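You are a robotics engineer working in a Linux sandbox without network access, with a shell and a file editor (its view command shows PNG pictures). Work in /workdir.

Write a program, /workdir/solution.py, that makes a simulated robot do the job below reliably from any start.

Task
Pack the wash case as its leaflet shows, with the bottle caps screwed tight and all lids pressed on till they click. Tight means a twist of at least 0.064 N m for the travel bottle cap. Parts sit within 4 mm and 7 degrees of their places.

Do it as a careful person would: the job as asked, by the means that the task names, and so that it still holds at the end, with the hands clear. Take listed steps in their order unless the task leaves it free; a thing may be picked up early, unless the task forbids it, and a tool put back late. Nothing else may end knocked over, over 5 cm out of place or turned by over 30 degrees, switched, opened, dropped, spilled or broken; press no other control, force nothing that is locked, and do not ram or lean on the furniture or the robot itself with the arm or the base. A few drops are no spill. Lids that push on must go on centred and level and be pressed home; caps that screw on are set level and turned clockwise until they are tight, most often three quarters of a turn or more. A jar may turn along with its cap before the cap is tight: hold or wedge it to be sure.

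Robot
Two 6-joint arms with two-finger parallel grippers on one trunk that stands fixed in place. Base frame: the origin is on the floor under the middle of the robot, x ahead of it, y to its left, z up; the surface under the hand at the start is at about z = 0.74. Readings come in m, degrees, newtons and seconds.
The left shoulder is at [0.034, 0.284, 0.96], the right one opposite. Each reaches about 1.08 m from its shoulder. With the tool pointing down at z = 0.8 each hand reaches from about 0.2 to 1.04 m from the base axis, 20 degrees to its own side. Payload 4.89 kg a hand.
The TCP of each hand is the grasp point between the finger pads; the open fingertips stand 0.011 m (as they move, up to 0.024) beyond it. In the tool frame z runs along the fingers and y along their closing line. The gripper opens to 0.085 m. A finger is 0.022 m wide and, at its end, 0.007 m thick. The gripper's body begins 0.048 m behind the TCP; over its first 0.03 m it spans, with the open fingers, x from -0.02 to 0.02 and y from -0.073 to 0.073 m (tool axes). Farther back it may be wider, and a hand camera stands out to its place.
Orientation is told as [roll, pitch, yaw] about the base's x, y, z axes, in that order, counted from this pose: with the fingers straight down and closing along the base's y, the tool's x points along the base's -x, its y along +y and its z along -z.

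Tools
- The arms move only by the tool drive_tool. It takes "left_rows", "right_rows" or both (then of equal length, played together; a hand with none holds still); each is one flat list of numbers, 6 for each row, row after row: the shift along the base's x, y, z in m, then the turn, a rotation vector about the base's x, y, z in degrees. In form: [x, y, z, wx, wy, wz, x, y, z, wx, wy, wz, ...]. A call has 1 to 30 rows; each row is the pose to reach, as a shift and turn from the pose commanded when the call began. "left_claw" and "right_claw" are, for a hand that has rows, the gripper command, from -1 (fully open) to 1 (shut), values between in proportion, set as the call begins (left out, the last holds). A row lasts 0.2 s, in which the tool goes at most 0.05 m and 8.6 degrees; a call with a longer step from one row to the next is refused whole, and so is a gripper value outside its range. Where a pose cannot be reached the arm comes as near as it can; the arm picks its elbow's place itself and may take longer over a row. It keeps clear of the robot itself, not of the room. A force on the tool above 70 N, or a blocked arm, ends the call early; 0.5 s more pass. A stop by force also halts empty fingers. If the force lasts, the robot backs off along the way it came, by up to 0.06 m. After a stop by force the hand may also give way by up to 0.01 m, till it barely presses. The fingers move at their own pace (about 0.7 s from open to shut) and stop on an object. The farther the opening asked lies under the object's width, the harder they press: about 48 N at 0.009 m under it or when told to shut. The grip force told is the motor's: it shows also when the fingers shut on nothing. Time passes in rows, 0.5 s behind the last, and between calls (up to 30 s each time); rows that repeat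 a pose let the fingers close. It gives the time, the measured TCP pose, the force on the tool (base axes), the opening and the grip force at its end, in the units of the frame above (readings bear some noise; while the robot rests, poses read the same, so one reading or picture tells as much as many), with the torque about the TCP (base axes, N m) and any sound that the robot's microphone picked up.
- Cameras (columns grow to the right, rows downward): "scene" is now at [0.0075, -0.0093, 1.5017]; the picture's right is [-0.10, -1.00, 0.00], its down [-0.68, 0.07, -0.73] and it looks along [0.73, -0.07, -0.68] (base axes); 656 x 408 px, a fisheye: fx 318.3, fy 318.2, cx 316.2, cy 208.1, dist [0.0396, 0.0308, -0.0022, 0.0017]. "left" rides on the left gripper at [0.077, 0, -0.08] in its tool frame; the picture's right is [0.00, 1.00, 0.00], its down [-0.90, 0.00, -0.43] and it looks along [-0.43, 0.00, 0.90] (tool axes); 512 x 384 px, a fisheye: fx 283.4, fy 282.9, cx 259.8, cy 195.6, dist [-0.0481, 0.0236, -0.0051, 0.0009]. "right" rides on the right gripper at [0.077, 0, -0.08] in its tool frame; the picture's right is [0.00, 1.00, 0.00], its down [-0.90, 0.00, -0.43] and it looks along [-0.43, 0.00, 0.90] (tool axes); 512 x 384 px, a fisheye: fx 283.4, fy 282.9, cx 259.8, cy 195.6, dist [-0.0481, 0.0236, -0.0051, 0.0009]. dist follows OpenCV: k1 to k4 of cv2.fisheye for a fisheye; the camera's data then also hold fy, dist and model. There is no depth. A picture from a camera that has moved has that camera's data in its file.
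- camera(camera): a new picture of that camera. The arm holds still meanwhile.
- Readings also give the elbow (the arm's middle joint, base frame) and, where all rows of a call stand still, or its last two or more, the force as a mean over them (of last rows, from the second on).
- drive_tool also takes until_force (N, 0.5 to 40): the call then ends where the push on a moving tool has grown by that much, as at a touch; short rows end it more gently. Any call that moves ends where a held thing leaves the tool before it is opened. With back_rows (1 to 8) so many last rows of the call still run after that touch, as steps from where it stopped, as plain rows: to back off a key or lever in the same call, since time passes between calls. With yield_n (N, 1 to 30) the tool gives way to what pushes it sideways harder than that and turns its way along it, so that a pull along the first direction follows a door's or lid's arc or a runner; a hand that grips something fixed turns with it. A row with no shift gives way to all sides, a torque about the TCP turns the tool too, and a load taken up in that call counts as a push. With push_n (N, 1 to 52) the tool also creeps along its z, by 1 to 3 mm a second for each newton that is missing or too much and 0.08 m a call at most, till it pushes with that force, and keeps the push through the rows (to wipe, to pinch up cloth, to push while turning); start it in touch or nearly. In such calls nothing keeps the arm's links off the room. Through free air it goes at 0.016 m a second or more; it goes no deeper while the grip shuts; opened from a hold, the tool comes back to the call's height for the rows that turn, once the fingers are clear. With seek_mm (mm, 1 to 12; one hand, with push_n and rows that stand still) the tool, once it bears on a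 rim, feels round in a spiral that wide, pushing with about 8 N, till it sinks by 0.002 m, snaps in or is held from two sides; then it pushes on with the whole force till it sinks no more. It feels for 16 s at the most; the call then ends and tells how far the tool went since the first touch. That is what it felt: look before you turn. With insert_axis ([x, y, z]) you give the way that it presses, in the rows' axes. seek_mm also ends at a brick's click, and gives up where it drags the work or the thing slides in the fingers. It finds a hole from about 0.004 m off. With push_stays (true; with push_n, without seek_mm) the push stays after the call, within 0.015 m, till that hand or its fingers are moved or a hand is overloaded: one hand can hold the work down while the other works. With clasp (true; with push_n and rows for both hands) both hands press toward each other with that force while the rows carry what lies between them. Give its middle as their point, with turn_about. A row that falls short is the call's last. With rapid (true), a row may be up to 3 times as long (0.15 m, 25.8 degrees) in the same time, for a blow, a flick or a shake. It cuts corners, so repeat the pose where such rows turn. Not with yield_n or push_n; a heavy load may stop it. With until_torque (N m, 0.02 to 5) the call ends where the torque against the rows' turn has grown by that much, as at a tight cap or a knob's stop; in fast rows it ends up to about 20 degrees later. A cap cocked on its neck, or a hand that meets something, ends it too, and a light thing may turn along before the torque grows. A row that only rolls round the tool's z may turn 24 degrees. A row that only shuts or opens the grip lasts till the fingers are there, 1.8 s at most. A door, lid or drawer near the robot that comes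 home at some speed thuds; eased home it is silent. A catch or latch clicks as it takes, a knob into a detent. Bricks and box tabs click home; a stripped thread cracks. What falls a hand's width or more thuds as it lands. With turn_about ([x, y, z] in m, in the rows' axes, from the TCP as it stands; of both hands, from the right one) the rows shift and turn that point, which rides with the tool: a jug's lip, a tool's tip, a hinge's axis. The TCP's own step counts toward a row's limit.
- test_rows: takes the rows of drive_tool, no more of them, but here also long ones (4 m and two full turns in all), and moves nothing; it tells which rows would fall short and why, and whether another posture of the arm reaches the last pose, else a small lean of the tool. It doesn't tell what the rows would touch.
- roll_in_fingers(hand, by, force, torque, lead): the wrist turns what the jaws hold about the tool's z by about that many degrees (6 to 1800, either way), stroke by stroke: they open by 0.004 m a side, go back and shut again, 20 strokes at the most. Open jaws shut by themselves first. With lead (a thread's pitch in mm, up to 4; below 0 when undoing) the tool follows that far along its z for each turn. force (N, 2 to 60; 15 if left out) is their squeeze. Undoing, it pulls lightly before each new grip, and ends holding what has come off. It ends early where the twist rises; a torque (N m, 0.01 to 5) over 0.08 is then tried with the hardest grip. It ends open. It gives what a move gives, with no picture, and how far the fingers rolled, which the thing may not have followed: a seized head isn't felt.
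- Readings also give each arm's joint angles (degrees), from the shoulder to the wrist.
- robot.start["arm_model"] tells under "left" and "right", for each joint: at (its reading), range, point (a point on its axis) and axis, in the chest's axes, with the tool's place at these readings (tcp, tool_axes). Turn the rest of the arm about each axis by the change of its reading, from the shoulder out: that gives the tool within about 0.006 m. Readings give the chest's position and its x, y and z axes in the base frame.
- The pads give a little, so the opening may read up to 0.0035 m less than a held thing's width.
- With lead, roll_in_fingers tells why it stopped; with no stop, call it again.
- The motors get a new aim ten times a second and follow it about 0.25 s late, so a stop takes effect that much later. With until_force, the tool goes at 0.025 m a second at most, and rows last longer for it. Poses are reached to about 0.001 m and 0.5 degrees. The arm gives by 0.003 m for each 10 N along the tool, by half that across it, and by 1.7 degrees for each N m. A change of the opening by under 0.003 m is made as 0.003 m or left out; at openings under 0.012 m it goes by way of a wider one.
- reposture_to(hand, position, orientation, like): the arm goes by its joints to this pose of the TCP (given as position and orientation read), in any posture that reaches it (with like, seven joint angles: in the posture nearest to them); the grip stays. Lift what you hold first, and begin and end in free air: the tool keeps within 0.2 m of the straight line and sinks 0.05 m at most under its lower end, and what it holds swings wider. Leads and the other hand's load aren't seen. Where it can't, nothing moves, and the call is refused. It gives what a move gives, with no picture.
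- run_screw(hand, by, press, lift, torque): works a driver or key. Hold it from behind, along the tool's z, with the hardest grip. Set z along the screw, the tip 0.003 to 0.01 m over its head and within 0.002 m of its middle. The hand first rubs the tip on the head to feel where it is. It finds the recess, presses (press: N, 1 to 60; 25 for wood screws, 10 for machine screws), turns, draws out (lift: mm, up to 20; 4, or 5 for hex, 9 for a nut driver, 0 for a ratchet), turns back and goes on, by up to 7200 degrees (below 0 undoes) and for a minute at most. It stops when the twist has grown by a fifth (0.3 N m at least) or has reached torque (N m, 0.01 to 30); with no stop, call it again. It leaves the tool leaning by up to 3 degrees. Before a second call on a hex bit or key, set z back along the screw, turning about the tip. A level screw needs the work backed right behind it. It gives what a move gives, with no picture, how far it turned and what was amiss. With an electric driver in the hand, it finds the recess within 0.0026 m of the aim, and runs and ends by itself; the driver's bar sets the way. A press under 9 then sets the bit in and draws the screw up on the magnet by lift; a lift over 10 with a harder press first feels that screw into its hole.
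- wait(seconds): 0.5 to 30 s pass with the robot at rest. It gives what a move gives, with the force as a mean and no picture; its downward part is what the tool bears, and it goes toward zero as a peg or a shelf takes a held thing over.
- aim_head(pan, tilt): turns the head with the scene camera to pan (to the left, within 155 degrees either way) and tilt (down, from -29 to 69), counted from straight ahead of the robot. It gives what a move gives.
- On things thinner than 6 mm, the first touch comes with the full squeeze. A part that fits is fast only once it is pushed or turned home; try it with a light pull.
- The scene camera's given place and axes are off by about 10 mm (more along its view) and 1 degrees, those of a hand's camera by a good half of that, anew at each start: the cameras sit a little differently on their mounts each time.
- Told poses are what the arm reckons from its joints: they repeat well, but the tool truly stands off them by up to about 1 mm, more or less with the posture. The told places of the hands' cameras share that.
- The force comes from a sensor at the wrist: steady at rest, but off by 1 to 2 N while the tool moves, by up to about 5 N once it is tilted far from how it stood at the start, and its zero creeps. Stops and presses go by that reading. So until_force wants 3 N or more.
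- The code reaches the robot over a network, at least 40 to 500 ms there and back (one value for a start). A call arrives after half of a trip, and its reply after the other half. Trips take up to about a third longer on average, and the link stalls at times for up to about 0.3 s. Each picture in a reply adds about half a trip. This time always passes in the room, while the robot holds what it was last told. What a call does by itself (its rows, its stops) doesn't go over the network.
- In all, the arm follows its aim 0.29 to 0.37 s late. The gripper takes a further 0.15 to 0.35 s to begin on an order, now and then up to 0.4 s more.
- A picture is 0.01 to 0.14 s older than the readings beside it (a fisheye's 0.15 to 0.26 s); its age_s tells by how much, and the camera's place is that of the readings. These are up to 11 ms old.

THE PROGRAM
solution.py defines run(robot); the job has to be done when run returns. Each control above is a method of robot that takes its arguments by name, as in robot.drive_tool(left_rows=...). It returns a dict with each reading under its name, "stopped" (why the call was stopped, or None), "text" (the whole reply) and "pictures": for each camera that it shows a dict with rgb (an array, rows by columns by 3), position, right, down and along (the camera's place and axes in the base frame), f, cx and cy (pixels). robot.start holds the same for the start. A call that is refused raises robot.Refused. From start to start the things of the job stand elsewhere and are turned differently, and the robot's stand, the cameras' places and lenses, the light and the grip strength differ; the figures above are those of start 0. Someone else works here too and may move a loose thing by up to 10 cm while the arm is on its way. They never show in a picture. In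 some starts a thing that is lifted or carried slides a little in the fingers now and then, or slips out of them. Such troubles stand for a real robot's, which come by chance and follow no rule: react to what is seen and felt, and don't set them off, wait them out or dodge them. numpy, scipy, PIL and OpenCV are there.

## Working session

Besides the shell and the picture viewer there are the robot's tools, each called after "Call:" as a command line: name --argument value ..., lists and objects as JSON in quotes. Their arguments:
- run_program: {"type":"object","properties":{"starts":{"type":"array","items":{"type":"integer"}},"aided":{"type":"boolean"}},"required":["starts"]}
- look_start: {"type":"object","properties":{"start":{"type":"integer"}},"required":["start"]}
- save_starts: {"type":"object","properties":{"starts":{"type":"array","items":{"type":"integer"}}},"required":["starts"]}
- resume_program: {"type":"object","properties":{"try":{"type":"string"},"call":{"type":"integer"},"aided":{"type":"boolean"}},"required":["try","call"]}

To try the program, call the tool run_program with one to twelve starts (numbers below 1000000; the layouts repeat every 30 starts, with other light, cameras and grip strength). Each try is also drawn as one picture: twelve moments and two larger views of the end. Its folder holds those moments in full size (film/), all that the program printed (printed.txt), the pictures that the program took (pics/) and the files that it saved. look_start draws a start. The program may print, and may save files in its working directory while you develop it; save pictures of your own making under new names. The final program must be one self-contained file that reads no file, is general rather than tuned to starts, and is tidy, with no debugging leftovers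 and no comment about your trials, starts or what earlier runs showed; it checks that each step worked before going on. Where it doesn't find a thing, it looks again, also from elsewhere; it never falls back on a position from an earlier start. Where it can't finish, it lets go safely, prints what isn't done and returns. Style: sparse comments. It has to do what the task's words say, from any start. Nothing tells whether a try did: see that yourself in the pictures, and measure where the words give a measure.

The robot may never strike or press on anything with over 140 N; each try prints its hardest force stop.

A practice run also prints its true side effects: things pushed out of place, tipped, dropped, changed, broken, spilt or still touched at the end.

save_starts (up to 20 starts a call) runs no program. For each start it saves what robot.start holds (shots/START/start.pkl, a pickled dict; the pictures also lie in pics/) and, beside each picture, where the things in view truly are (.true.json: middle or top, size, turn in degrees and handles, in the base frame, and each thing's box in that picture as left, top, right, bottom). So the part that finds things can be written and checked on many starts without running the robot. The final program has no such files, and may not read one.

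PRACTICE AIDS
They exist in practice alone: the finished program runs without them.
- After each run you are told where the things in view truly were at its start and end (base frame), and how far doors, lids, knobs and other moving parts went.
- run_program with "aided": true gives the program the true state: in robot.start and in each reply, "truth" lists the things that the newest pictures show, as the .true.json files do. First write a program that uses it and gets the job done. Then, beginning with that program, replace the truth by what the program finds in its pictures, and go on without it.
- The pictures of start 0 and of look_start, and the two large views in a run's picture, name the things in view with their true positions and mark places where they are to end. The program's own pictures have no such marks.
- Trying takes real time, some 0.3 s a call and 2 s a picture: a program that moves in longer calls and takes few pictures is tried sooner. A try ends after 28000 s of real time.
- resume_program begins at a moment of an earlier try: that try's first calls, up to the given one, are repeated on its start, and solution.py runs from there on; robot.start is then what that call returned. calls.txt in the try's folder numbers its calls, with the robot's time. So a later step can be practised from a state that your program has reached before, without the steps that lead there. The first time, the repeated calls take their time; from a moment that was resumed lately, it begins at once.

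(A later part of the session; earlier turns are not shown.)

```bash
cd /workdir/dev; cat src/35_fit.py src/40_arm.py
```

```text
# ---------------------------------------------------------------- fitting shapes to pictures

def outline(view, kind, pose, count=90):
    """Points along a thing's silhouette, with its direction there, in the base frame."""
    to_camera = inverse(view.pose) @ pose
    hulls = []
    for solid in kind.seen:
        local = put(to_camera, solid.points)
        if local[:, 2].min() < 0.01:
            return np.zeros((0, 3)), np.zeros((0, 3))
        flat = local[:, :2] / local[:, 2:]
        order = cv2.convexHull(flat.astype(np.float32), returnPoints=False).ravel()
        order = np.r_[order, order[0]]
        hulls.append((solid.points[order], flat[order]))
    spacing = sum(norm(np.diff(flat, axis=0)).sum() for _, flat in hulls) / (3 * count)
    points, directions = [], []
    for ring, seen in hulls:
        run = np.r_[0, np.cumsum(norm(np.diff(seen, axis=0)))]
        marks = np.arange(spacing / 2, run[-1], spacing)
        here = np.stack([np.interp(marks, run, axis) for axis in ring.T], -1)
        along = unit(np.diff(ring, axis=0)[np.searchsorted(run, marks) - 1])
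        local = put(to_camera, here)
        keep = np.ones(len(here), bool)
        for other, flat in hulls:
            if other is not ring:
                sides = unit(np.diff(flat, axis=0))
                offset = (local[:, :2] / local[:, 2:])[:, None] - flat[:-1]
                keep &= (sides[:, 0] * offset[..., 1] - sides[:, 1] * offset[..., 0]).min(1) < -0.002
        points.append(here[keep])
        directions.append(along[keep])
    chosen = np.linspace(0, sum(map(len, points)), count, endpoint=False).astype(int)
    points, directions = [np.vstack(points)[chosen]], [np.vstack(directions)[chosen]]
    for x, y, radius in kind.holes:
        points.append(np.c_[MM * ((x, y) + radius * CIRCLE), np.full(len(CIRCLE), kind.height)])
        directions.append(np.c_[CIRCLE[:, ::-1] * (-1, 1), np.zeros(len(CIRCLE))])
    return put(pose, np.vstack(points)), np.vstack(directions) @ pose[:3, :3].T


def trace(view, own, hidden, points, directions, reach, lenient=False):
    """Looks across an outline for the edge of the colour `own`; if lenient, any clear edge will do instead.

    Gives the visible points, their normals in the picture, and the pixels of the edge (NaN if none).
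    """
    pixels = view.project(points)
    height, width = hidden.shape
    column, row = np.clip(np.round(pixels).astype(int), 0, (width - 1, height - 1)).T
    half = np.array([width, height]) / 2
    shown = (hidden[row, column] == 0) & (np.abs(pixels - half) < half - 5).all(1)
    points, pixels = points[shown], pixels[shown]
    if not len(points):
        return points, pixels, pixels
    along = unit(view.project(points + 1e-4 * directions[shown]) - pixels)
    normals = along[:, ::-1] * (1, -1)
    steps = np.arange(-reach - 4, reach + 4.1, 0.5)
    line = pixels[:, None] + normals[:, None] * steps[:, None]
    colour = sum(sample(view.rgb, line + aside * along[:, None], smooth=cv2.INTER_CUBIC) for aside in (-1.3, 0, 1.3))
    colour = (colour + np.roll(colour, 1, 1) + np.roll(colour, -1, 1)) / 9
    own = cv2.blur(sample(own, line), (4, 1))
    change = np.roll(colour, -1, 1) - np.roll(colour, 1, 1)
    # Shading changes brightness, the edge changes hue too: brightness counts less.
    brighter = dot(change, unit(np.roll(colour, 4, 1) + 1))
    strength = np.sqrt(np.maximum(dot(change, change) - 0.92 * brighter ** 2, 0))
    before, after = np.roll(strength, 1, 1), np.roll(strength, -1, 1)
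    contrast = np.roll(own, 5, 1) - 0.8 * np.roll(own, -5, 1)
    usable = (contrast > 0.3) & (strength > 1.2)
    if lenient:
        usable |= (contrast > -0.2) & (strength > max(2.5, 3.5 * np.percentile(strength, 30)))
    usable &= (strength >= before) & (strength > after) & (np.abs(steps) <= reach) & (sample(hidden, line, 1) == 0)
    score = usable * np.maximum(contrast, 0.25) * np.sqrt(strength) * np.exp(-0.5 * (steps / reach) ** 2)
    best = np.arange(len(points)), score.argmax(1)
    bend = np.minimum(before[best] + after[best] - 2 * strength[best], -1e-6)
    offset = steps[best[1]] + 0.25 * (before[best] - after[best]) / bend
    return points, normals, pixels + normals * np.where(usable[best], offset, np.nan)[:, None]


@dataclass
class Fit:
    pose: np.ndarray
    shown: int
    facings: np.ndarray

    @property
    def matched(self):
        return len(self.facings)

    @property
    def slack(self):
        """The level directions across which too few matched edges run to fix the pose."""
        support, directions = np.linalg.eigh(self.facings.T @ self.facings)
        return np.c_[directions.T, (0, 0)][support < 8]

    def update(self, before):
        """The pose found, but where `before` has it along the slack directions."""
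        return shifted(self.pose, self.slack.T @ self.slack @ (before - self.pose)[:3, 3])

    @property
    def share(self):
        return self.matched / (self.shown + 5)

    @property
    def sure(self):
        return self.matched >= 28 and self.share >= 0.52

    @property
    def absent(self):
        return self.shown >= 45 and self.share < (0.4 if self.shown >= 100 else 0.25)


def fit(kind, pose, views, masks, give, about=None, floor=0.0, reach=12.0, lenient=False, calibrate=False):
    """Moves `pose` till the outline lies on the edges in all views.

    `give` is how far it is expected to move along (mm) and round (degrees) the axes of `about`.
    With `calibrate`, the mount of the views' camera is corrected as well.
    """
    about = pose if about is None else about
    relative = inverse(about) @ pose
    scale = np.r_[give, np.array([8, 8, 8, 1, 1, 1]) * calibrate] * np.tile(np.repeat([MM, np.pi / 180], 3), 2)
    owns = [view.where(kind.colour) for view in views]
    state = np.zeros(12)
    hand = views[0].hand
    mount = hand.mount if calibrate else None
    for span in np.maximum(reach * 0.6 ** np.arange(np.ceil(np.log(reach / 2) / np.log(1 / 0.6)) + 2), 2):
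        rows, misses, facings, shown = [], [], [], 0
        for view, own, hidden in zip(views, owns, masks):
            points, directions = outline(view, kind, pose, 160 if kind is CASE else 90)
            above = points[:, 2] > floor
            points, normals, edges = trace(view, own, hidden, points[above], directions[above], span, lenient)
            shown += len(points)
            found = np.isfinite(edges[:, 0])
            points, normals, edges = points[found], normals[found], edges[found]
            pixels = view.project(points)
            slope = dot(view.project(points + 1e-5 * np.eye(3)[:, None]) - pixels, normals).T / 1e-5
            pivot, camera = (pose @ inverse(relative))[:3, 3], view.pose
            rows.append(np.c_[slope @ about[:3, :3], np.cross(points - pivot, slope) @ about[:3, :3],
                              -slope @ camera[:3, :3], -np.cross(points - camera[:3, 3], slope) @ camera[:3, :3]])
            misses.append(dot(edges - pixels, normals))
            facings.append(unit(slope[:, :2]))
        rows, misses = np.vstack(rows) * scale, np.concatenate(misses)
        step = np.zeros(12)
        for tolerance in (1.0, 0.5, 0.25, 0.25):
            weighted = rows.T / (1 + ((misses - rows @ step) / (span * tolerance)) ** 2)
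            step = np.linalg.solve(weighted @ rows + np.eye(12), weighted @ misses - state)
        state += step
        change = state * scale
        pose = about @ frame(change[:3], np.degrees(change[3:6])) @ relative
        if calibrate:
            hand.mount = mount @ frame(change[6:9], np.degrees(change[9:]))
    return Fit(pose, shown, np.vstack(facings)[np.abs(misses - rows @ step) < 1.1])


class Imprint:
    """The edges that a part shows when just gripped, from which to tell how it has slid between the pads."""

    def __init__(self, part, view, hidden):
        edges = view.edges()
        own = view.cover([put(part.pose, solid.points) for solid in part.kind.seen], 2) > hidden
        rows, columns = np.argwhere(own & (norm(edges) > 0.55)).T
        chosen = slice(None, None, len(rows) // 500 + 1)
        self.edges = edges[rows[chosen], columns[chosen]]
        rays = view.rays(np.c_[columns, rows][chosen])
        points = view.pose[:3, 3] + rays[:, None] * np.arange(0.05, 0.25, MM / 2)[:, None]
        gaps = np.min([solid.distance(put(inverse(part.pose), points)) for solid in part.kind.seen], axis=0)
        points = points[np.arange(len(points)), np.maximum(gaps, 0).argmin(1)]
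        self.points = put(inverse(part.pose), points)
        self.range = int(max(np.ptp(put(inverse(view.tool), points)[:, 0]) * 0.8 / MM, 24))
        pads = part.pose @ upright(0, part.hold.aside * MM, (part.hold.tips + 8) * MM)
        pads = upright(*pads[:3, 3], tool_angles(view.tool)[0])
        self.pads_in_tool, self.part_in_pads = inverse(view.tool) @ pads, inverse(pads) @ part.pose

    def slid(self, slides):
        """The part's poses in the tool frame after slides: across and up (mm), and round the closing line."""
        poses = np.tile(np.eye(4), (len(slides), 1, 1))
        poses[:, :3, :3] = Rotation.from_euler("y", slides[:, 2:], degrees=True).as_matrix()
        poses[:, (0, 2), 3] = slides[:, :2] * MM
        return self.pads_in_tool @ poses @ self.part_in_pads

    def follow(self, view, local):
        """The part's pose in the tool frame if one matches clearly better than `local`, else None."""
        if len(self.points) < 30:
            return None
        edges = view.edges()

        def match(poses):
            return dot(sample(edges, view.project(put(view.tool @ poses, self.points))), self.edges).mean(1)

        present = match(local[None])[0]
        if present > 0.72 * dot(self.edges, self.edges).mean():
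            return None
        best = np.array([0, -9, 0])
        for steps, size in (((self.range, 13, 8), 1.0), ((3, 3, 3), 0.3)):
            grid = np.stack(np.meshgrid(*[np.arange(-n, n + 1) for n in steps]), -1).reshape(-1, 3)
            slides = best + grid * size * (0.75, 1.0, 1.5)
            scores = np.concatenate([match(self.slid(some)) for some in np.array_split(slides, 20)])
            scores -= 0.05 * np.log1p(norm(slides / (6, 12, 9)))
            best = slides[scores.argmax()]
        return self.slid(best[None])[0] if present < 0.72 * scores.max() else None
# ---------------------------------------------------------------- the arm and the gripper

def tip_reach(opening):
    """How far the fingertips stand beyond the TCP."""
    return np.sqrt(0.0575 ** 2 - (opening / 2 - 0.0055) ** 2) - 0.033


def link(sections, spacing):
    """Surface points of a bar through sections (half width in x, y from, y to, z), all in mm."""
    sections = np.array(sections, float)
    points = []
    for start, end in zip(sections, sections[1:]):
        for half, inner, outer, z in np.linspace(start, end, int(np.abs(end - start).max() / spacing) + 2):
            points += [(x, y, z) for x in np.linspace(-half, half, int(2 * half / spacing) + 2) for y in (inner, outer)]
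    return MM * np.array(points)


@lru_cache(maxsize=None)
def gripper(opening):
    """The gripper's convex pieces as point clouds in the tool frame."""
    pad, tip = opening / 2 / MM, tip_reach(opening) / MM
    elbow = 73 - 0.0021 * (85 - 2 * pad) ** 2
    finger = [link([(11, pad, pad + 7.5, tip), (11, pad, pad + 7.5, tip - 38)], 7),
              link([(7.5, pad + 7, pad + 13, tip - 6), (7.5, pad + 7, pad + 13, tip - 40)], 8),
              link([(18, pad + 2, pad + 14, tip - 38), (16, pad + 1, pad + 31, tip - 45),
                    (15, pad + 18, pad + 33, tip - 54)], 9),
              link([(15, pad + 18, pad + 33, tip - 54), (15, elbow - 18, elbow, tip - 92)], 15),
              link([(20, pad + 1, pad + 15, tip - 44), (20, 6, 21, -75)], 20)]
    palm = link([(16, -18, 18, -48), (20, -42, 42, -78)], 16)
    return finger + [piece * (1, -1, 1) for piece in finger] + [palm]


# The hand's body, its camera and the block opposite, as spheres in the tool frame.
HAND_SPHERES = MM * np.array([(0, 0, -125, 46), (0, 0, -165, 44), (0, 0, -205, 44), (78, 0, -96, 21),
                              (52, 0, -110, 12), (-42, 0, -92, 21), (-42, 0, -108, 21)])
ARM_RADIUS = 0.062


def grasp(hold, turn, tilt):
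    """The tool's pose in the frame of a part that it grips, tilted about the closing line."""
    slant = np.radians(min(abs(tilt), 90))
    height = hold.tips + 10 * np.cos(slant) + 11 * np.sin(slant)
    return (upright(0, hold.aside * MM, height * MM) @ tool_pose((0, 0, 0), hold.yaw + turn, tilt)
            @ frame((0, 0, 10 * MM - tip_reach(hold.width * MM))))


@lru_cache(maxsize=None)
def pad(opening):
    """Points all over the face of one finger, in the tool frame."""
    x, back = np.meshgrid(np.linspace(-11, 11, 15) * MM, np.linspace(0, 36, 25) * MM)
    return np.c_[x.ravel(), np.full(x.size, opening / 2), tip_reach(opening) - back.ravel()]


@dataclass
class Posture:
    """What the arm does for each of some tool poses; the excess tells how far that is beyond its limits."""
    excess: np.ndarray
    bend: np.ndarray
    wrist: np.ndarray
    yaw: np.ndarray
    joints: np.ndarray


def posture(side, poses):
    axis, across = poses[..., :3, 2], poses[..., :3, 0]
    base = np.array([0.06, 0.42 * side, 0.96])
    outer = poses[..., :3, 3] - 0.2422 * axis
    span = outer - base
    heading = (np.arctan2(span[..., 1], span[..., 0])
               + side * np.arcsin(np.minimum(0.134 / norm(span[..., :2]), 1)))
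    ahead = np.stack([np.cos(heading), np.sin(heading), 0 * heading], -1)
    normal = np.cross(UP, ahead)
    middle_axis = unit(np.cross(axis, normal))
    inner = outer - 0.1 * middle_axis
    out, up = dot(inner - base, ahead), inner[..., 2] - base[2]
    bend = np.arccos(np.clip((out ** 2 + up ** 2 - 0.425 ** 2 - 0.392 ** 2) / (2 * 0.425 * 0.392), -1, 1))
    shoulder = np.arctan2(out, up) - np.arctan2(0.392 * np.sin(bend), 0.425 + 0.392 * np.cos(bend))
    elbow = base + 0.425 * (np.sin(shoulder)[..., None] * ahead + np.cos(shoulder)[..., None] * UP)
    forearm_end = inner + 0.134 * side * normal
    wrist = np.degrees(np.arctan2(dot(np.cross(middle_axis, across), axis), -dot(middle_axis, across)))
    yaw = np.degrees(np.arctan2(-across[..., 1], -across[..., 0]))
    yaw = wrist + np.degrees(heading) + wrap(yaw - wrist - np.degrees(heading))
    bend = np.degrees(bend)
    inwards = side * dot(axis, normal)
    excess = np.max([14 - bend, bend - 135, np.abs(wrist) - 168, 150 * (inwards - 0.74), -150 * (inwards + 0.92)], 0)
    joints = np.stack([outer, inner, forearm_end, (2 * forearm_end + elbow) / 3, elbow], -2)
    return Posture(excess, bend, wrist, yaw, joints)


def spheres(side, poses, opening, load=None, every=1):
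    """Middles, for each tool pose, and radii of spheres that stand for the arm, the hand and what it holds."""
    points = np.vstack(gripper(opening) + ([] if load is None else [load]))[::every]
    joints = posture(side, poses).joints
    radii = np.r_[np.zeros(len(points)), HAND_SPHERES[:, 3], np.full(joints.shape[-2], ARM_RADIUS)]
    return np.concatenate([put(poses, np.vstack([points, HAND_SPHERES[:, :3]])), joints], -2), radii
```

```bash
cd /workdir/dev; cat src/45_world.py
```

```text
# ---------------------------------------------------------------- the table and what stands on it

TABLE_SIZE = np.array([0.60, 1.05])


def plan_grid(pose, size, cell, z):
    """Points of a level grid round `pose`; rows run along its x."""
    x, y = np.meshgrid(*(np.arange(-(n // 2), n // 2 + 1) * cell for n in np.round(np.divide(size, cell))),
                       indexing="ij")
    return put(pose, np.stack([x, y, np.full(x.shape, z - pose[2, 3])], -1))


def find_table(views, guess=None):
    """Pose of the table top: the rectangle of its size that holds the most wood."""
    marks = [np.where(view.labels == 0, 1, -0.05 * (view.light > -0.6)).astype(np.float32) for view in views]
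    stages = [(0.01, 2.0, 30, 0.6)] * (guess is None) + [(0.004, 0.5, 5, 0.05), (0.002, 0.15, 3, 0.008)]
    pose = upright(0.7, 0, TABLE) if guess is None else guess
    for cell, step, steps, slack in stages:
        size = np.round(TABLE_SIZE / cell / 2).astype(int) * 2 + 1
        extent = TABLE_SIZE + 2 * slack + (0.9 if slack > 0.1 else 0.06)
        grid = plan_grid(pose, extent, cell, TABLE)
        wood = sum(sample(mark, view.project(grid)) for view, mark in zip(views, marks))
        middle = (np.array(wood.shape[::-1]) - 1) / 2
        best = -np.inf
        for yaw in np.arange(-steps, steps + 1) * step:
            turned = cv2.warpAffine(wood, cv2.getRotationMatrix2D(middle, -yaw, 1), wood.shape[::-1])
            held = cv2.blur(turned, tuple(size[::-1]), borderType=cv2.BORDER_CONSTANT)
            _, most, _, at = cv2.minMaxLoc(held)
            if most > best:
                best, found = most, pose @ upright(yaw=yaw) @ upright(*((at - middle)[::-1] * cell))
        pose = found
    return pose if best > 0.2 else None


def find_leaflet(views, table):
    """Pose of the middle of the leaflet's lower edge: the foremost place of its size that hides the wood."""
    best, woods = -np.inf, [view.where("wood") for view in views]
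    for yaw in np.arange(-15, 16, 1.5):
        pose = table @ upright(0.19, 0, 0, yaw)
        grid = plan_grid(pose, (0.36, 0.64), 0.002, TABLE)
        wood = np.max([sample(wood, view.project(grid)) for view, wood in zip(views, woods)], axis=0)
        score = -cv2.blur(wood, (215, 95)) - 0.0005 * np.arange(len(grid))[:, None]
        score = score[47:-47, 107:-107]
        if score.max() > best:
            at = np.unravel_index(score.argmax(), score.shape)
            best, found = score.max(), upright(*grid[47:, 107:][at], yaw_of(pose)) @ upright(-0.094)
    return found


# The walls in the table's frame, and the leaflet on its stand in its own.
BACK_WALL, LEFT_WALL, LEFT_WALL_END = 0.325, 0.548, -0.64
LEAFLET_SLOPE, LEAFLET_HEIGHT, LEAFLET_HALF_WIDTH, LEAFLET_DEPTH = 0.52, 0.27, 0.21, 0.195
LEAFLET = np.array([(x, y, z) for z in np.linspace(0, LEAFLET_HEIGHT, 6) for x in (LEAFLET_SLOPE * z, LEAFLET_DEPTH)
                    for y in np.linspace(-LEAFLET_HALF_WIDTH, LEAFLET_HALF_WIDTH, 8)])

# How far a pose is expected to be off: along (mm) and round (degrees) two level axes and the upright one.
NEARLY = np.array([6, 6, 0, 0, 0, 8])
ROUGHLY = np.array([15, 15, 0, 0, 0, 8])
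GRIPPED = np.array([1, 1, 0, 0, 0, 0.4])
SEATED = np.array([0.7, 0.7, 0, 0, 0, 0.7])
SETTLED = np.array([2, 2, 1, 0, 0, 3])
FREELY = np.array([15, 15, 15, 25, 25, 25])
FIXED = np.zeros(6)

ATTITUDES = [upright(yaw=heading) @ frame(turn=(0, lean, 0))
             for lean, count in zip(range(0, 181, 30), (1, 6, 10, 12, 10, 6, 1))
             for heading in np.arange(count) * 360 / count]


class Thing:
    """A part on the table, in the case or in a hand; its pose is None while it is not known."""

    def __init__(self, name, kind, host=None, seat=None):
        self.name, self.kind, self.host, self.seat = name, kind, host, seat
        self.parent = self.local = self.last_seen = self.last_yaw = self.hold = self.rest = self.imprint = None
        self.seen_from = np.inf
        self.sought = self.fallen = self.doubted = self.done = False

    @property
    def pose(self):
        if self.parent is None:
            return self.local
        return None if self.parent.pose is None else self.parent.pose @ self.local

    def set(self, pose, parent=None):
        self.parent = parent
        self.local = inverse(parent.pose) @ pose if parent else pose

    def lose(self):
        """Forgets where it is; lost from a hand or from the case, it may have landed any way round."""
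        if self.pose is not None:
            self.last_seen, self.last_yaw = self.middle, yaw_of(self.pose)
        self.fallen |= self.parent is not None
        self.set(None)
        self.seen_from, self.sought = np.inf, False

    @property
    def middle(self):
        return put(self.pose, self.kind.seen[0].middle[None])[0]

    @property
    def home(self):
        return self.host.pose @ frame(MM * np.array([self.seat.x, self.seat.y, self.seat.z]))

    @property
    def set_in(self):
        """Its pose when it has been put in its place but is not fastened yet."""
        return lifted(self.home, bool(self.seat.fasten) * self.seat.loose * MM)

    def recentre(self):
        """Drops the offsets from their seats that fits gave it and its host, as these hold the case's error too."""
        if self.host:
            self.local[:2, 3] = MM * self.seat.x, MM * self.seat.y
            self.host.recentre()

    def stands_on(self, other):
        return isinstance(self.parent, Thing) and (self.parent is other or self.parent.stands_on(other))

    @property
    def floor(self):
        """The height under which the tray hides it."""
        return TABLE + CASE.height + 0.5 * MM if isinstance(self.parent, Thing) else 0.0

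    def distance(self, points):
        return self.kind.distance(put(inverse(self.pose), points))

    def clouds(self):
        return [np.maximum(put(self.pose, solid.points), (-9, -9, self.floor)) for solid in self.kind.solids]


class World:
    def __init__(self, things):
        self.things, self.case = things, things[0]
        self.table = self.leaflet = None

    def known(self):
        return [thing for thing in self.things if thing.pose is not None]

    def missing(self):
        return [thing for thing in self.things if thing.local is None]

    def standing(self):
        return [thing for thing in self.known() if not isinstance(thing.parent, Hand)]

    def skyline(self):
        tops = [highest(thing.pose, thing.kind.points) for thing in self.standing()]
        return max(tops + [TABLE + CASE_LID.height]) + 0.014

    def relief(self, margin):
        """A function that gives, for points, the height of whatever stands within a margin of them."""
        cell, corner = 3 * MM, np.array([0.0, -0.9])
        heights = np.full((600, 600), TABLE, np.float32)
        clouds = [cloud for thing in self.standing() for cloud in thing.clouds()]
        for cloud in sorted(clouds, key=lambda cloud: cloud[:, 2].max()):
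            hull = cv2.convexHull(np.round((cloud[:, :2] - corner) / cell).astype(np.int32))
            cv2.fillConvexPoly(heights, hull, cloud[:, 2].max())
        heights = widened(heights, round(margin / cell))
        return lambda points: sample(heights, (points[..., :2] - corner) / cell, TABLE, cv2.INTER_NEAREST)

    def edge_gap(self, points):
        return (TABLE_SIZE / 2 - np.abs(put(inverse(self.table), points)[..., :2])).min(-1)

    def room_gap(self, points):
        x, y, _ = np.moveaxis(put(inverse(self.table), points), -1, 0)
        walls = np.minimum(np.maximum(LEFT_WALL - y, LEFT_WALL_END - x), BACK_WALL - x)
        x, y, z = np.moveaxis(put(inverse(self.leaflet), points), -1, 0)
        face = (LEAFLET_SLOPE * z - x) / np.hypot(1, LEAFLET_SLOPE)
        side, front = np.abs(y) - LEAFLET_HALF_WIDTH, np.maximum(face, z - LEAFLET_HEIGHT)
        stand = np.hypot(np.maximum(side, 0), np.maximum(front, 0)) + np.minimum(np.maximum(side, front), 0)
        return np.minimum(walls, stand)

    def room_cost(self, hand, poses, points, radii, margin):
        """For each pose, a cost for nearing the room, the parked arm or the limits, and how far it is past them."""
        arm = posture(hand.side, poses)
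        parked_gap = norm(np.minimum(points - hand.other.parking, (np.inf, np.inf, 0))) - ARM_RADIUS
        gap = (np.minimum(self.room_gap(points), parked_gap) - radii).min(-1)
        cost = (np.maximum(0.03 - gap, 0) / 0.012) ** 2 + (np.maximum(0.01 - gap, 0) / 0.003) ** 2
        cost += (np.maximum(28 - arm.bend, 0) / 14) ** 2 + (np.maximum(np.abs(arm.wrist) - 140, 0) / 25) ** 2
        return cost, np.maximum(arm.excess, (margin - gap) / MM)

    def crowding(self, hand, poses, opening, load=None, ignore=None, margin=MM):
        """The room's cost with one for nearing the things; infinite where the arm would touch them or the table."""
        index = np.flatnonzero(posture(hand.side, poses).excess < 0)
        points, radii = spheres(hand.side, poses[index], opening, load)
        total, excess = self.room_cost(hand, poses[index], points, radii, margin + 3 * MM)
        radii[radii == ARM_RADIUS] += 0.012
        bottoms = points[..., 2] - radii
        total[(excess > 0) | (bottoms.min(1) < TABLE + 1.5 * MM)] = np.inf
        for thing in self.standing():
            if thing is not ignore:
                middle = put(thing.pose, UP[None] * thing.kind.height / 2)[0]
                reach = np.hypot(thing.kind.radius, thing.kind.height / 2) + 0.01
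                rows, columns = np.nonzero((bottoms < middle[2] + reach) & np.isfinite(total)[:, None])
                near = norm(points[rows, columns] - middle) < reach + radii[columns]
                rows, columns = rows[near], columns[near]
                gaps = thing.distance(points[rows, columns]) - radii[columns]
                gap = np.ones(len(index))
                np.minimum.at(gap, rows, gaps)
                total += np.where(gap > margin, (np.maximum(7 * MM - gap, 0) / (4 * MM)) ** 2, np.inf)
        cost = np.full(len(poses), np.inf)
        cost[index] = total
        return cost

    @staticmethod
    def fingers(view):
        pieces = [put(view.tool, piece) for piece in gripper(view.opening)] if view.hand else []
        return view.cover(pieces, 3 if view.hand and view.hand.calibrated else 14)

    def hidden(self, view, thing):
        """Mask of where the picture cannot show the thing's outline."""
        points = np.vstack(thing.clouds()[:len(thing.kind.seen)])[::7]
        rays = np.linspace(points, view.pose[:3, 3], 48)[1:]
        clouds = []
        for other in self.known():
            if other is not thing:
                in_front = not thing.stands_on(other) and other.distance(rays).min() < 4 * MM
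                above = other.stands_on(thing) or thing is self.case and isinstance(other.parent, Hand)
                if in_front or above or other.kind.colour == thing.kind.colour:
                    clouds += other.clouds()
        return view.cover(clouds, 2) | self.fingers(view)

    def measure(self, thing, views, give, guess=None, **options):
        """Fits the thing to the views that show it best; its known pose stays as it is."""
        options.setdefault("lenient", guess is None)
        known = thing.local
        if guess is not None:
            thing.set(guess, thing.parent)
        pose, middle = thing.pose, thing.middle
        views = [view for view in sorted(views, key=lambda view: view.remoteness(middle))[:4]
                 if view.remoteness(middle) < 1.2]
        masks = [self.hidden(view, thing) for view in views]
        thing.local = known
        if not views:
            return Fit(pose, 0, np.zeros((0, 2)))
        give = give * np.array([1, 1, 1, 1, 1, thing.kind.oblong or thing.fallen])
        return fit(thing.kind, pose, views, masks, give, upright(*middle, yaw_of(pose)), thing.floor, **options)

    def colour_votes(self, colour, view, grids, behind=None):
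        """For the points of some grids: whether the view shows the colour there, and whether it shows them at all."""
        clouds = [put(self.leaflet, LEAFLET)]
        clouds += [cloud for thing in self.known() if thing is not behind for cloud in thing.clouds()]
        free = 1 - (view.cover(clouds, 1) | self.fingers(view)).astype(np.float32)
        both = np.dstack([view.where(colour) * free, free])
        return np.moveaxis([sample(both, view.project(grid)) for grid in grids], -1, 0)

    def candidates(self, kind, views, count):
        """Upright poses on the table at which the kind's colour fills its shape, and little round it."""
        cell = 4 * MM if kind is CASE else 2.5 * MM
        shape = kind.seen[0]
        grids = [plan_grid(self.table, TABLE_SIZE, cell, TABLE + shape.middle[2] + shape.half_height * level)
                 for level in ((0.9,) if kind.oblong else (-0.9, 0.9))]
        own, shown = sum(self.colour_votes(kind.colour, view, grids) for view in views)
        grid, filled = grids[-1], np.mean(own / (shown + 0.25), axis=0)
        size = 2 * (norm(shape.core) + shape.radius)
        best, yaws = np.zeros(filled.shape), np.zeros(filled.shape)
        for yaw in range(0, 180, 6) if kind.oblong else (0,):
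            depth = shape.distance(plan_grid(upright(yaw=-yaw), (size + 0.03,) * 2, cell, shape.middle[2]))
            inner, outer = depth < 0, (depth > 5 * MM) & (depth < 14 * MM)
            patch = inner / inner.sum() - 0.5 * outer / outer.sum()
            score = cv2.filter2D(filled, -1, patch, borderType=cv2.BORDER_CONSTANT)
            yaws[score > best] = yaw
            best = np.maximum(best, score)
        best *= self.edge_gap(grid) > 0.4 * shape.radius
        found = []
        while len(found) < count and best.max() > 0.2:
            at = np.unravel_index(best.argmax(), best.shape)
            found.append(upright(*grid[at][:2], TABLE, yaw_of(self.table) + yaws[at]))
            best[norm(grid - grid[at]) < max(0.6 * size, 0.025)] = 0
        return found

    def locate(self, thing, views):
        """The best firm fit of a missing thing, upright anywhere on the table, or None."""
        guesses = self.candidates(thing.kind, views, 5 if thing.kind.colour == "white" else 3)
        if thing is self.case:
            guesses = [guess @ turn for guess in guesses for turn in turns(CASE)
                       if thing.last_yaw is None or abs(wrap(yaw_of(guess @ turn) - thing.last_yaw)) < 90]
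        fits = [self.measure(thing, views, ROUGHLY, guess, reach=14 if thing is self.case else 8) for guess in guesses]
        fits = [found for found in fits
                if found.sure and not found.slack.size and self.plausible(thing, found.pose, views)]
        return max(fits, key=lambda found: found.share, default=None)

    def search(self, views):
        """Looks for the missing things in the views, the large and plain ones first."""
        things = [thing for thing in self.missing() if not thing.fallen]
        for thing in sorted(things, key=lambda thing: (thing.kind.colour == "white", -thing.kind.radius)):
            found = self.locate(thing, views)
            if found:
                thing.set(found.pose)
                thing.seen_from = min(view.remoteness(thing.middle) for view in views)

    def plausible(self, thing, pose, views):
        """Whether the place is free, and whether a red part is hollow just if it should be."""
        middle = put(pose, thing.kind.seen[0].middle[None])
        if any(other.distance(middle)[0] < 3 * MM for other in self.standing()):
            return False
        return thing.kind.colour != "red" or (hollowness(pose, views) > 0.12) == (thing.kind is DISH)

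    def observe(self, view, wanted=()):
        """Checks the loose things that the view shows, and looks for those that are missing."""
        for thing in self.known():
            if thing.parent is None and view.remoteness(thing.middle) < 0.55:
                self.track(thing, view, thing in wanted)
        self.search([view])

    def track(self, thing, view, wanted):
        before, remoteness = thing.pose, view.remoteness(thing.middle)
        found = self.measure(thing, [view], NEARLY, reach=8)
        if thing.kind.oblong and not thing.fallen and found.shown >= 60 and found.share < 0.72:
            # A shoved thing still matches with the edges that run its way, so a fresh search gets to compete.
            thing.lose()
            rival = self.locate(thing, [view])
            thing.set(before)
            found = rival if rival and rival.share > found.share + 0.15 else found
        pose = found.update(before)
        shift = norm(pose[:3, 3] - before[:3, 3])
        news = shift > 10 * MM if thing is self.case else shift > 4 * MM or remoteness < thing.seen_from
        if found.sure and (wanted or news):
            thing.set(pose)
            thing.seen_from = remoteness
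        elif found.absent:
            thing.lose()

    def sightings(self, kind, views):
        """A few points, over the table or over things, round which the views agree on the kind's colour."""
        cell, size = 6 * MM, max(kind.height, 2 * kind.radius)
        grids = np.array([plan_grid(self.table, TABLE_SIZE, cell, TABLE + z) for z in np.arange(cell / 2, 0.22, cell)])
        score = np.zeros(grids.shape[:3])
        for view in views:
            own, shown = self.colour_votes(kind.colour, view, grids, behind=self.case)
            eye = view.pose[:3, 3]
            backdrop = eye + (grids - eye) * (eye[2] - TABLE) / np.maximum(eye[2] - grids[..., 2:], MM)
            score += (1.5 * own - 0.5 * shown) * (self.edge_gap(backdrop) > 0 if kind.colour == "white" else 1)
        score = gaussian_filter(score / max(len(views), 2), 0.8)
        score[grids[..., 2] > self.relief(0.012)(grids[0]) + size] = 0
        found = []
        while len(found) < 3 and score.max() > 0.25:
            near = norm(grids - grids[np.unravel_index(score.argmax(), score.shape)]) < size
            found.append(grids[near & (score > 0.7 * score.max())].mean(0))
            score[near] = 0
        return found

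    def landed_home(self, part, views):
        """Tells whether a fallen part lies in its own place."""
        if part.host.pose is None:
            return False
        part.set(part.set_in, part.host)
        found = self.measure(part, views, SETTLED, reach=6, lenient=False)
        part.set(lifted(part.home, np.clip(found.pose[2, 3], part.home[2, 3], part.pose[2, 3]) - part.home[2, 3]),
                 part.host)
        off = found.pose[:3, 3] - part.pose[:3, 3]
        part.fallen = not (found.sure and norm(off) < 4.5 * MM and abs(off[2]) < 2 * MM)
        if part.fallen:
            part.set(None)
        return not part.fallen

    def recognise(self, part, views, point):
        """Fits a fallen part, any way round, to what the views show near a point; tells whether it is there."""
        kind, case = part.kind, self.case
        point = next((found for found in self.sightings(kind, views) if norm(found - point) < 0.06), point)
        in_case = case.pose is not None and case.distance(np.array([[*point[:2], TABLE + 0.01]]))[0] < 0
        support = case if in_case else None
        fits = []
        for attitude in ATTITUDES:
            for yaw in (0, 45, 90, 135) if kind.oblong else (0,):
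                part.set(frame(point) @ attitude @ upright(yaw=yaw) @ frame(-kind.seen[0].middle), support)
                fits.append(self.measure(part, views, FREELY, reach=14, lenient=False))
        best = max(fits, key=lambda found: found.matched / (found.shown + 30))
        part.set(best.pose, support)
        masks = [self.hidden(view, part) for view in views]
        part.set(right_way_round(kind, best.pose, views, masks), support)
        found = self.measure(part, views, FREELY, reach=5)
        if lean_of(found.pose) < 30:
            level = upright(*part.middle, yaw_of(found.pose)) @ frame(-kind.seen[0].middle)
            level = self.measure(part, views, 3 * SETTLED, level, reach=8, lenient=True)
            found = level if level.matched > 0.9 * found.matched else found
        if not found.sure or lowest(found.pose, kind.points) < TABLE - 5 * MM:
            part.set(None)
        elif lean_of(found.pose) < 8 and found.pose[2, 3] < TABLE + 4 * MM:
            part.set(upright(*found.pose[:2, 3], TABLE, yaw_of(found.pose)))
            part.fallen = False
        else:
            part.set(found.pose, support)
        return part.pose is not None


def right_way_round(kind, pose, views, masks):
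    """The pose or its turn end over end, whichever has the kind's mark where the views show it."""
    def contrast(pose):
        first, second = (put(pose, kind.seen[-1].ring(*ring)) for ring in kind.mark)
        normals = unit(np.cross(np.roll(first, -1, 0) - np.roll(first, 1, 0), second - first))
        normals *= np.sign(dot(normals, first - put(pose, kind.seen[0].middle[None])))[:, None]
        falls = []
        for view, hidden in zip(views, masks):
            pixels = view.project(np.linspace(first, second, 14))
            shown = (dot(normals, unit(view.pose[:3, 3] - first)) > 0.3) & ~sample(hidden, pixels, 1).any(0)
            light = sample(view.light, pixels)
            falls += list((np.maximum.accumulate(light) - light).max(0)[shown])
        return np.median(falls) if len(falls) > 10 else 0.12

    both = [pose, pose @ frame(kind.height * UP, (180, 0, 0))]
    return max(both, key=contrast) if kind.mark else min(both, key=lean_of) if kind is SOAP else pose


def hollowness(pose, views):
    """How sharply the brightness changes across the top of a red part: little on the lid, much in the dish."""
    grid = plan_grid(pose, (0.068, 0.044), 2 * MM, pose[2, 3] + 0.02)
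    for view in sorted(views, key=lambda view: view.remoteness(pose[:3, 3])):
        pixels = view.project(grid)
        red = cv2.erode(sample(view.where("red"), pixels), np.ones((3, 3))) > 0.7
        if red.mean() > 0.35:
            return np.percentile(np.hypot(*np.gradient(sample(view.light, pixels)))[red], 90)
    return 0.0
```

```bash
cd /workdir/dev; cat src/50_hand.py src/55_plan.py
```

```text
# ---------------------------------------------------------------- moving a hand

# Metres of way that a metre of each position and a degree of each angle count for.
WORTH = np.array([1, 1, 1, 0.0015, 0.0015, 0.0015])
LOWER_HALF = unit(np.array([(x - 1, y - 1, -z) for x, y, z in np.ndindex(3, 3, 2)]))


def rows_along(way, step):
    """Tool poses along a way given in coordinates, at most a step or the turn of a row apart."""
    change = np.diff(way, axis=0)
    rows = np.maximum(norm(change[:, :3]) / step, (np.abs(change[:, 3]) + norm(change[:, 4:])) / 8.2)
    run = np.r_[0, np.cumsum(rows + 1e-9)]
    marks = np.linspace(0, run[-1], int(run[-1]) + 2)[1:]
    return [tool_pose(row[:3], *row[3:]) for row in np.stack([np.interp(marks, run, axis) for axis in way.T], -1)]


def cheapest_way(nodes, rates, start, end):
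    """A smoothed chain of neighbouring nodes of a lattice that has a cost per metre at each; None if there is none."""
    number = np.arange(rates.size).reshape(rates.shape)
    start, end, rates = number[start], number[end], rates.flatten()
    rates[[start, end]] = 1
    padded = np.pad(number, 1, constant_values=-1)
    windows = np.lib.stride_tricks.sliding_window_view(padded, (3, 3, 3))[..., 1:, :, :].reshape(rates.size, -1)
    here, there = np.nonzero(windows >= 0)[0], windows[windows >= 0]
    costs = (rates[here] + rates[there]) * (norm((nodes[there] - nodes[here]) * WORTH) + 1e-6)
    graph = csr_matrix((costs, (here, there)), shape=(rates.size,) * 2)
    total, before = csgraph.dijkstra(graph, indices=start, return_predecessors=True)
    if np.isinf(total[end]):
        return None
    chain = [end]
    while chain[0] != start:
        chain.insert(0, before[chain[0]])
    return gaussian_filter1d(nodes[[start] * 3 + chain + [end] * 3], 0.8, axis=0, mode="nearest")


class Hand:
    """One arm: its readings, the pose it was last told, and moves that keep clear of things."""

    def __init__(self, job, name):
        self.job, self.name, self.side = job, name, 1 if name == "left" else -1
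        self.aim = self.pose
        self.mount = self.told_mount = inverse(self.pose) @ told_pose(job.robot.start["pictures"][name])
        self.parking = np.array([0.42, 0.27 * self.side, 1.03])
        self.calibrated = self.parked = self.wary = False

    @property
    def other(self):
        return next(hand for hand in self.job.hands if hand is not self)

    def read(self, key):
        return np.asarray(self.job.reading[f"{self.name}_{key}"], float)

    @property
    def pose(self):
        return tool_pose(self.read("position"), *self.read("orientation")[::-1])

    @property
    def opening(self):
        return round(float(np.clip(self.read("grip_width"), 0, 0.085)), 4)

    @property
    def wrench(self):
        return np.r_[self.read("contact_force"), self.read("ft_torque")]

    @property
    def load(self):
        return next((thing for thing in self.job.world.things if thing.parent is self), None)

    def holds(self, hold):
        return self.read("grasp_force") > 2.5 and abs(self.opening / MM - hold.width) < 4.5

    def check_grip(self):
        part = self.load
        if part and not self.holds(part.hold):
            part.lose()
            raise Trouble(f"the {part.name} slipped out of the fingers")

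    def load_points(self):
        return put(self.load.local, self.load.kind.skin) if self.load else None

    def drive(self, poses, opening=None, free=True, **options):
        """Plays tool poses as rows; tells whether it got through, and a free move without leaning on anything."""
        steps = [(start, end[:3, 3] - start[:3, 3], turn_between(start, end))
                 for start, end in zip([self.aim, *poses], poses)]
        poses = [nudged(start, share * shift, share * turn) for start, shift, turn in steps
                 for share in np.linspace(0, 1, int(max(norm(shift) / 0.048, norm(turn) / 8.4)) + 2)[1:]]
        while poses:
            rows = []
            while poses and len(rows) < 180 and norm(turn_between(self.aim, poses[0])) < 170:
                last = poses.pop(0)
                rows += [*(last[:3, 3] - self.aim[:3, 3]), *turn_between(self.aim, last)]
            order = {f"{self.name}_rows": [float(value) for value in rows], **options}
            if opening is not None:
                order[f"{self.name}_claw"] = float(np.clip(1 - 2 * opening / 0.085, -1, 1))
            self.job.note(self.job.robot.drive_tool(**order))
            miss, twist = self.pose[:3, 3] - last[:3, 3], turn_between(last, self.pose)
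            astray = norm(miss) > 0.015 or norm(twist) > 10 or norm(self.wrench[:3]) > 15
            failed = self.job.reading["stopped"] or free and astray
            self.aim = self.pose if failed else last
            self.check_grip()
            if failed:
                return False
        if free:
            share = 0.3 if norm(miss) < 1.5 * MM and norm(twist) < 1 else 1.0
            self.aim = nudged(self.aim, share * miss, share * twist)
        return True

    def coordinates(self, pose):
        """Position, yaw, pitch and roll, with the yaw counted the way that the wrist's range allows."""
        return np.r_[pose[:3, 3], posture(self.side, pose).yaw, tool_angles(pose)[1:]]

    def between(self, start, goal, step=0.04):
        return rows_along(np.array([self.coordinates(start), self.coordinates(goal)]), step)

    def go(self, goal, step=0.04, rest=0, **options):
        return self.drive(self.between(self.aim, goal, step) + [goal] * rest, **options)

    def grip(self, opening, free=True):
        self.drive([self.aim] * 5, opening, free)

    def push(self, force, poses=None, **options):
        """Presses straight down; the arm is then told a deeper pose than `aim` till it is free again."""
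        return self.drive(poses or [self.aim] * 6, free=False, push_n=force, insert_axis=[0, 0, -1], **options)

    def raised(self, poses, opening, load=None):
        """The poses, lifted till hand and load pass over everything on the table."""
        points, radii = spheres(self.side, poses, opening, load)
        return lifted(poses, np.maximum(self.job.world.skyline() - (points[..., 2] - radii).min(-1), 0))

    def passing(self, poses, relief):
        """The poses at the height for travel: high if empty, and low with a load, so that it cannot fall far."""
        if not self.load or self.job.world.missing():
            return self.raised(poses, self.opening, self.load_points())
        points, radii = spheres(self.side, poses, self.opening, self.load_points())
        balls = radii > 0
        shells = points[:, balls, None] + radii[balls, None, None] * LOWER_HALF
        points = np.concatenate([points[:, ~balls], shells.reshape(len(poses), -1, 3)], 1)
        return lifted(poses, (relief(points) - points[..., 2]).max(1) + self.load.kind.headroom * MM)

    def route(self, goal):
        """The cheapest way over to the goal, in coordinates, through a lattice of places and stages of the turn."""
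        world = self.job.world
        start, end = self.coordinates(self.aim), self.coordinates(goal)
        length, ahead = norm(end[:2] - start[:2]), unit((end[:3] - start[:3] + 1e-9) * (1, 1, 0))
        beyond = np.array([20, 40, 60, 80, 100, 125, 150, 180, 220, 260]) * MM
        along = np.r_[-beyond[::-1], np.linspace(0, length, int(length / 0.02) + 2), length + beyond]
        across = np.r_[-beyond[::-1], 0, beyond]
        places = (along[:, None, None] * ahead + across[:, None] * np.cross(UP, ahead)).reshape(-1, 3)
        relief, nodes, rates, excesses = world.relief(0.015), [], [], []
        for stage in np.linspace(start, end, int(norm(end[3:] - start[3:]) / 15) + 2):
            poses = self.passing(shifted(tool_pose((*start[:2], stage[2]), *stage[3:]), places), relief)
            points, radii = spheres(self.side, poses, self.opening, self.load_points(), every=9)
            rate, excess = world.room_cost(self, poses, points, radii, 4 * MM)
            if self.load:
                fall = lowest(poses, self.load_points()) - TABLE
                rate += fall / 0.012 + (np.maximum(0.08 - world.edge_gap(poses[:, :3, 3]), 0) / 0.03) ** 2
            nodes.append(np.c_[poses[:, :3, 3], np.tile(stage[3:], (len(poses), 1))])
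            rates.append(1 + rate + 20 * np.maximum(excess, 0))
            excesses.append(excess)
        rates, excesses = np.reshape([rates, excesses], (2, -1, len(along), len(across)))
        ends = (0, len(beyond), len(beyond)), (len(rates) - 1, len(along) - len(beyond) - 1, len(beyond))
        rates[excesses > max(excesses[ends[0]], 0)] = np.inf
        way = cheapest_way(np.vstack(nodes), rates, *ends)
        if way is None:
            raise NoWay(f"the {self.name} hand finds no clear way")
        way = np.array([self.coordinates(pose) for pose in
                        self.passing(np.array([self.aim, *rows_along(way, 0.005)]), world.relief(0.009))])
        run = np.r_[0, np.cumsum(norm(np.diff(way * WORTH * (1, 1, 0, 1, 1, 1), axis=0)))]
        way[:, 2] = (way[:, 2] - 1.5 * np.maximum(np.abs(run[:, None] - run) - 0.005, 0)).max(1)
        return way

    def travel(self, goal, opening=None):
        self.parked = False
        if not self.load:
            self.rise()
        way = self.route(goal)
        up = rows_along(np.array([self.coordinates(self.aim), way[0]]), 0.015)
        over = rows_along(way, 0.016 if self.load else 0.04)
        if self.load:
            goal = lifted(goal, max(over[-1][2, 3] - goal[2, 3], 0))
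        down = self.between(over[-1], goal, 0.015)
        self.follow(up + up[-1:] + over + over[-1:] + down + [goal], opening)

    def rise(self, rest=0):
        high = self.raised(self.pose, self.opening)
        goal = lifted(self.aim, high[2, 3] - self.aim[2, 3])
        if high[2, 3] - self.pose[2, 3] > 4 * MM:
            self.follow(self.between(self.aim, goal, 0.02) + [goal] * rest)

    def follow(self, poses, opening=None):
        """Goes through free air; if held up, comes back the same way, and feels its way from then on."""
        way = np.array([self.aim, *poses])
        if not self.drive(poses, opening, **({"until_force": 15} if self.wary else {})):
            self.wary = True
            reached = np.abs(way - self.pose).sum((1, 2)).argmin()
            self.drive(list(way[max(reached - 1, 0)::-1]), until_force=15)
            raise Trouble(f"the {self.name} hand was held up on its way")

    def park(self):
        if not self.parked:
            spots = np.array([tool_pose((x, y * self.side, 1.03), 0)
                              for x, y in ((0.42, 0.27), (0.36, 0.22), (0.42, 0.2), (0.3, 0.18))])
            spot = spots[self.job.world.crowding(self, spots, 0.085).argmin()]
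            self.travel(spot)
            self.parking, self.parked = spot[:3, 3], True

    def viewpoint(self, target, distance, turn=0, slant=0):
        """A free pose from which the camera sees the target from about this side and distance."""
        outward = unit((target - (0.06, 0.42 * self.side, 0)) * (1, 1, 0))
        heading = np.degrees(np.arctan2(outward[1], outward[0]))
        eye = np.array([0.077, 0, -0.08]) + distance * unit(np.array([-0.22, 0, 1]))
        options = np.array([(swing, lean) for swing in (0, 20, -20, 40, -40, 70, -70)
                            for lean in range(0, 56 - slant, 8)])
        poses = np.array([frame(target, lean * np.cross(outward, UP))
                          @ tool_pose((0, 0, 0), heading + turn + swing, -slant) @ frame(-eye)
                          for swing, lean in options])
        poses = self.raised(poses, self.opening, self.load_points())
        cost = self.job.world.crowding(self, poses, self.opening, self.load_points())
        cost += (options[:, 0] / 40) ** 2 + (options[:, 1] / 25) ** 2
        return poses[cost.argmin()] if cost.min() < 12 else None

    def picture(self):
        return View(self.job.robot.camera(camera=self.name)["pictures"][self.name], self)
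# ---------------------------------------------------------------- choosing hands and grips

# A step is planned with a gap round the fingers; it is given up only if they would cut in by this much.
LEEWAY = -MM
TILTS = sorted(range(-180, 180, 6), key=abs)
YAWS = np.array([upright(yaw=yaw) for yaw in range(0, 360, 10)])


@dataclass
class Grip:
    """The tool's pose in a part's frame, and the part's pose against a spot on which it is then put down."""
    hold: Hold
    grasp: np.ndarray
    rest: np.ndarray
    cost: float


def wide(hold):
    return min(hold.width + 14, 85) * MM


def ajar(hold):
    return min(hold.width + 4.5, 85) * MM


def turns(kind):
    return YAWS[::18] if kind.oblong else YAWS


def work_cost(hand, poses, opening, load=None, ignore=None, margin=MM):
    """The cost of coming down to each tool pose from above, and of leaving it again."""
    world = hand.job.world
    cost = world.crowding(hand, poses, opening, ignore=ignore, margin=margin)
    fine = np.isfinite(cost)
    high = hand.raised(poses[fine], opening, load)
    cost[fine] += world.crowding(hand, high, opening, ignore=ignore)
    cost[fine] += world.crowding(hand, backed_off(poses[fine], 0.015), opening, ignore=ignore, margin=margin) / 2
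    camera_low = np.maximum(-poses[:, 2, 0], 0)
    across_body = np.maximum(-hand.side * poses[:, 1, 3] - 0.1, 0)
    return cost + (camera_low / 0.25) ** 2 + (across_body / 0.2) ** 2


def best_placing(hand, part, opening, local, goals, margin=0.0):
    """The cheapest of the goal poses for a part that sits at `local` in the hand, and its cost."""
    cost = work_cost(hand, goals @ inverse(local), opening, put(local, part.kind.points[::2]), part, margin)
    # A lying part can best be stood up if its top points at the robot.
    cost += 10 * (norm(goals[:, :2, 2]) + goals[:, 0, 2])
    return goals[cost.argmin()], cost.min()


def grips(part, hold, tilt):
    """The sound grips round a part at a tilt to its axis; beyond 60 degrees it is put down lying, or on its head."""
    quarters = np.sign(tilt) * np.searchsorted((60, 150), abs(tilt))
    fingers = np.vstack(gripper(wide(hold)) + gripper(hold.width * MM))
    for turn in map(yaw_of, turns(part.kind)):
        tool = grasp(hold, turn, tilt)
        roll = abs(np.degrees(np.arcsin((part.pose @ tool)[2, 1])))
        if roll > 35 or lean_of(part.pose @ tool) < 114:
            continue
        rest = frame(turn=90 * quarters * -tool[:3, 1])
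        points = put(rest, part.kind.points)
        rest[:3, 3] = np.r_[-(points.min(0) + points.max(0))[:2] / 2, -points[:, 2].min()]
        cost = hold.cost + 30 * abs(quarters) + (roll / 10) ** 2
        for pose, floor in ((rest, 0), (part.pose, max(part.floor, TABLE))):
            tool = inverse(pose) @ backed_off(pose @ tool, max(floor + 2.5 * MM - lowest(pose @ tool, fingers), 0))
            cost += ((180 - lean_of(pose @ tool)) / 20) ** 2
        gaps = part.kind.distance(put(tool, pad(hold.width * MM)))
        if gaps.min() > -1.2 * MM and (gaps < 0.6 * MM).sum() >= 12:
            yield Grip(hold, tool, rest, cost)


def plan_transfer(hands, part, goals, opening):
    """The best hand and grip to take a part to one of the goals, where the fingers open as `opening` has it."""
    best, least = None, np.inf
    for tilt in TILTS if part.fallen else TILTS[:17]:
        for hold in part.kind.holds:
            options = [grip for grip in grips(part, hold, tilt) if grip.cost < least]
            for hand in hands if options else ():
                costs = work_cost(hand, part.pose @ np.array([grip.grasp for grip in options]), wide(hold))
                costs += [grip.cost + 0.7 * hand.parked for grip in options]
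                for index in np.argsort(costs)[:1 + part.kind.oblong]:
                    grip, cost = options[index], costs[index]
                    if cost < least:
                        cost += best_placing(hand, part, opening(hold), inverse(grip.grasp), goals @ grip.rest)[1]
                    if cost < least:
                        best, least = (hand, grip), cost
    return best


def plan_stroke(hands, cap):
    """A hand, its tilt, and the tool yaws from and to which it can turn the cap in one go."""
    hold = CAP.holds[0]
    best, least = None, np.inf
    for tilt in TILTS[:9]:
        for hand in hands:
            poses = cap.pose @ YAWS[::-1] @ grasp(hold, 0, tilt)
            cost = hand.job.world.crowding(hand, poses, ajar(hold) + 4 * MM, ignore=cap)
            wrists = posture(hand.side, poses).wrist
            for first in np.flatnonzero(work_cost(hand, poses, wide(hold), ignore=cap) < 12):
                order = np.roll(np.arange(len(poses)), -first)
                going = (cost[order[1:]] < 6) & (np.abs(np.diff(wrists[order])) < 40)
                steps = np.argmin(np.r_[going, False])
                total = (tilt / 10) ** 2 + 120 / max(steps, 1) + 0.7 * hand.parked + cost[order[:steps + 1]].mean()
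                if steps >= 4 and total < least:
                    best, least = (hand, inverse(cap.pose) @ poses[first], 10 * steps), total
        if least < 6:
            break
    return best


def plan_press(hands, lid):
    """A hand, and its pose with the edge of the shut fingertips on the middle of the lid."""
    best, least = None, np.inf
    for tilt in TILTS[:17]:
        for hand in hands:
            cost = (tilt / 10) ** 2 + 1.5 * hand.parked
            if cost < least:
                edge = frame((11 * MM * np.sign(tilt), 0, -tip_reach(0)))
                poses = YAWS @ tool_pose((0, 0, lid.kind.height), 0, tilt) @ edge
                cost += work_cost(hand, lid.pose @ poses, 0.0, ignore=lid)
                if cost.min() < least:
                    best, least = (hand, poses[cost.argmin()]), cost.min()
    return best
```

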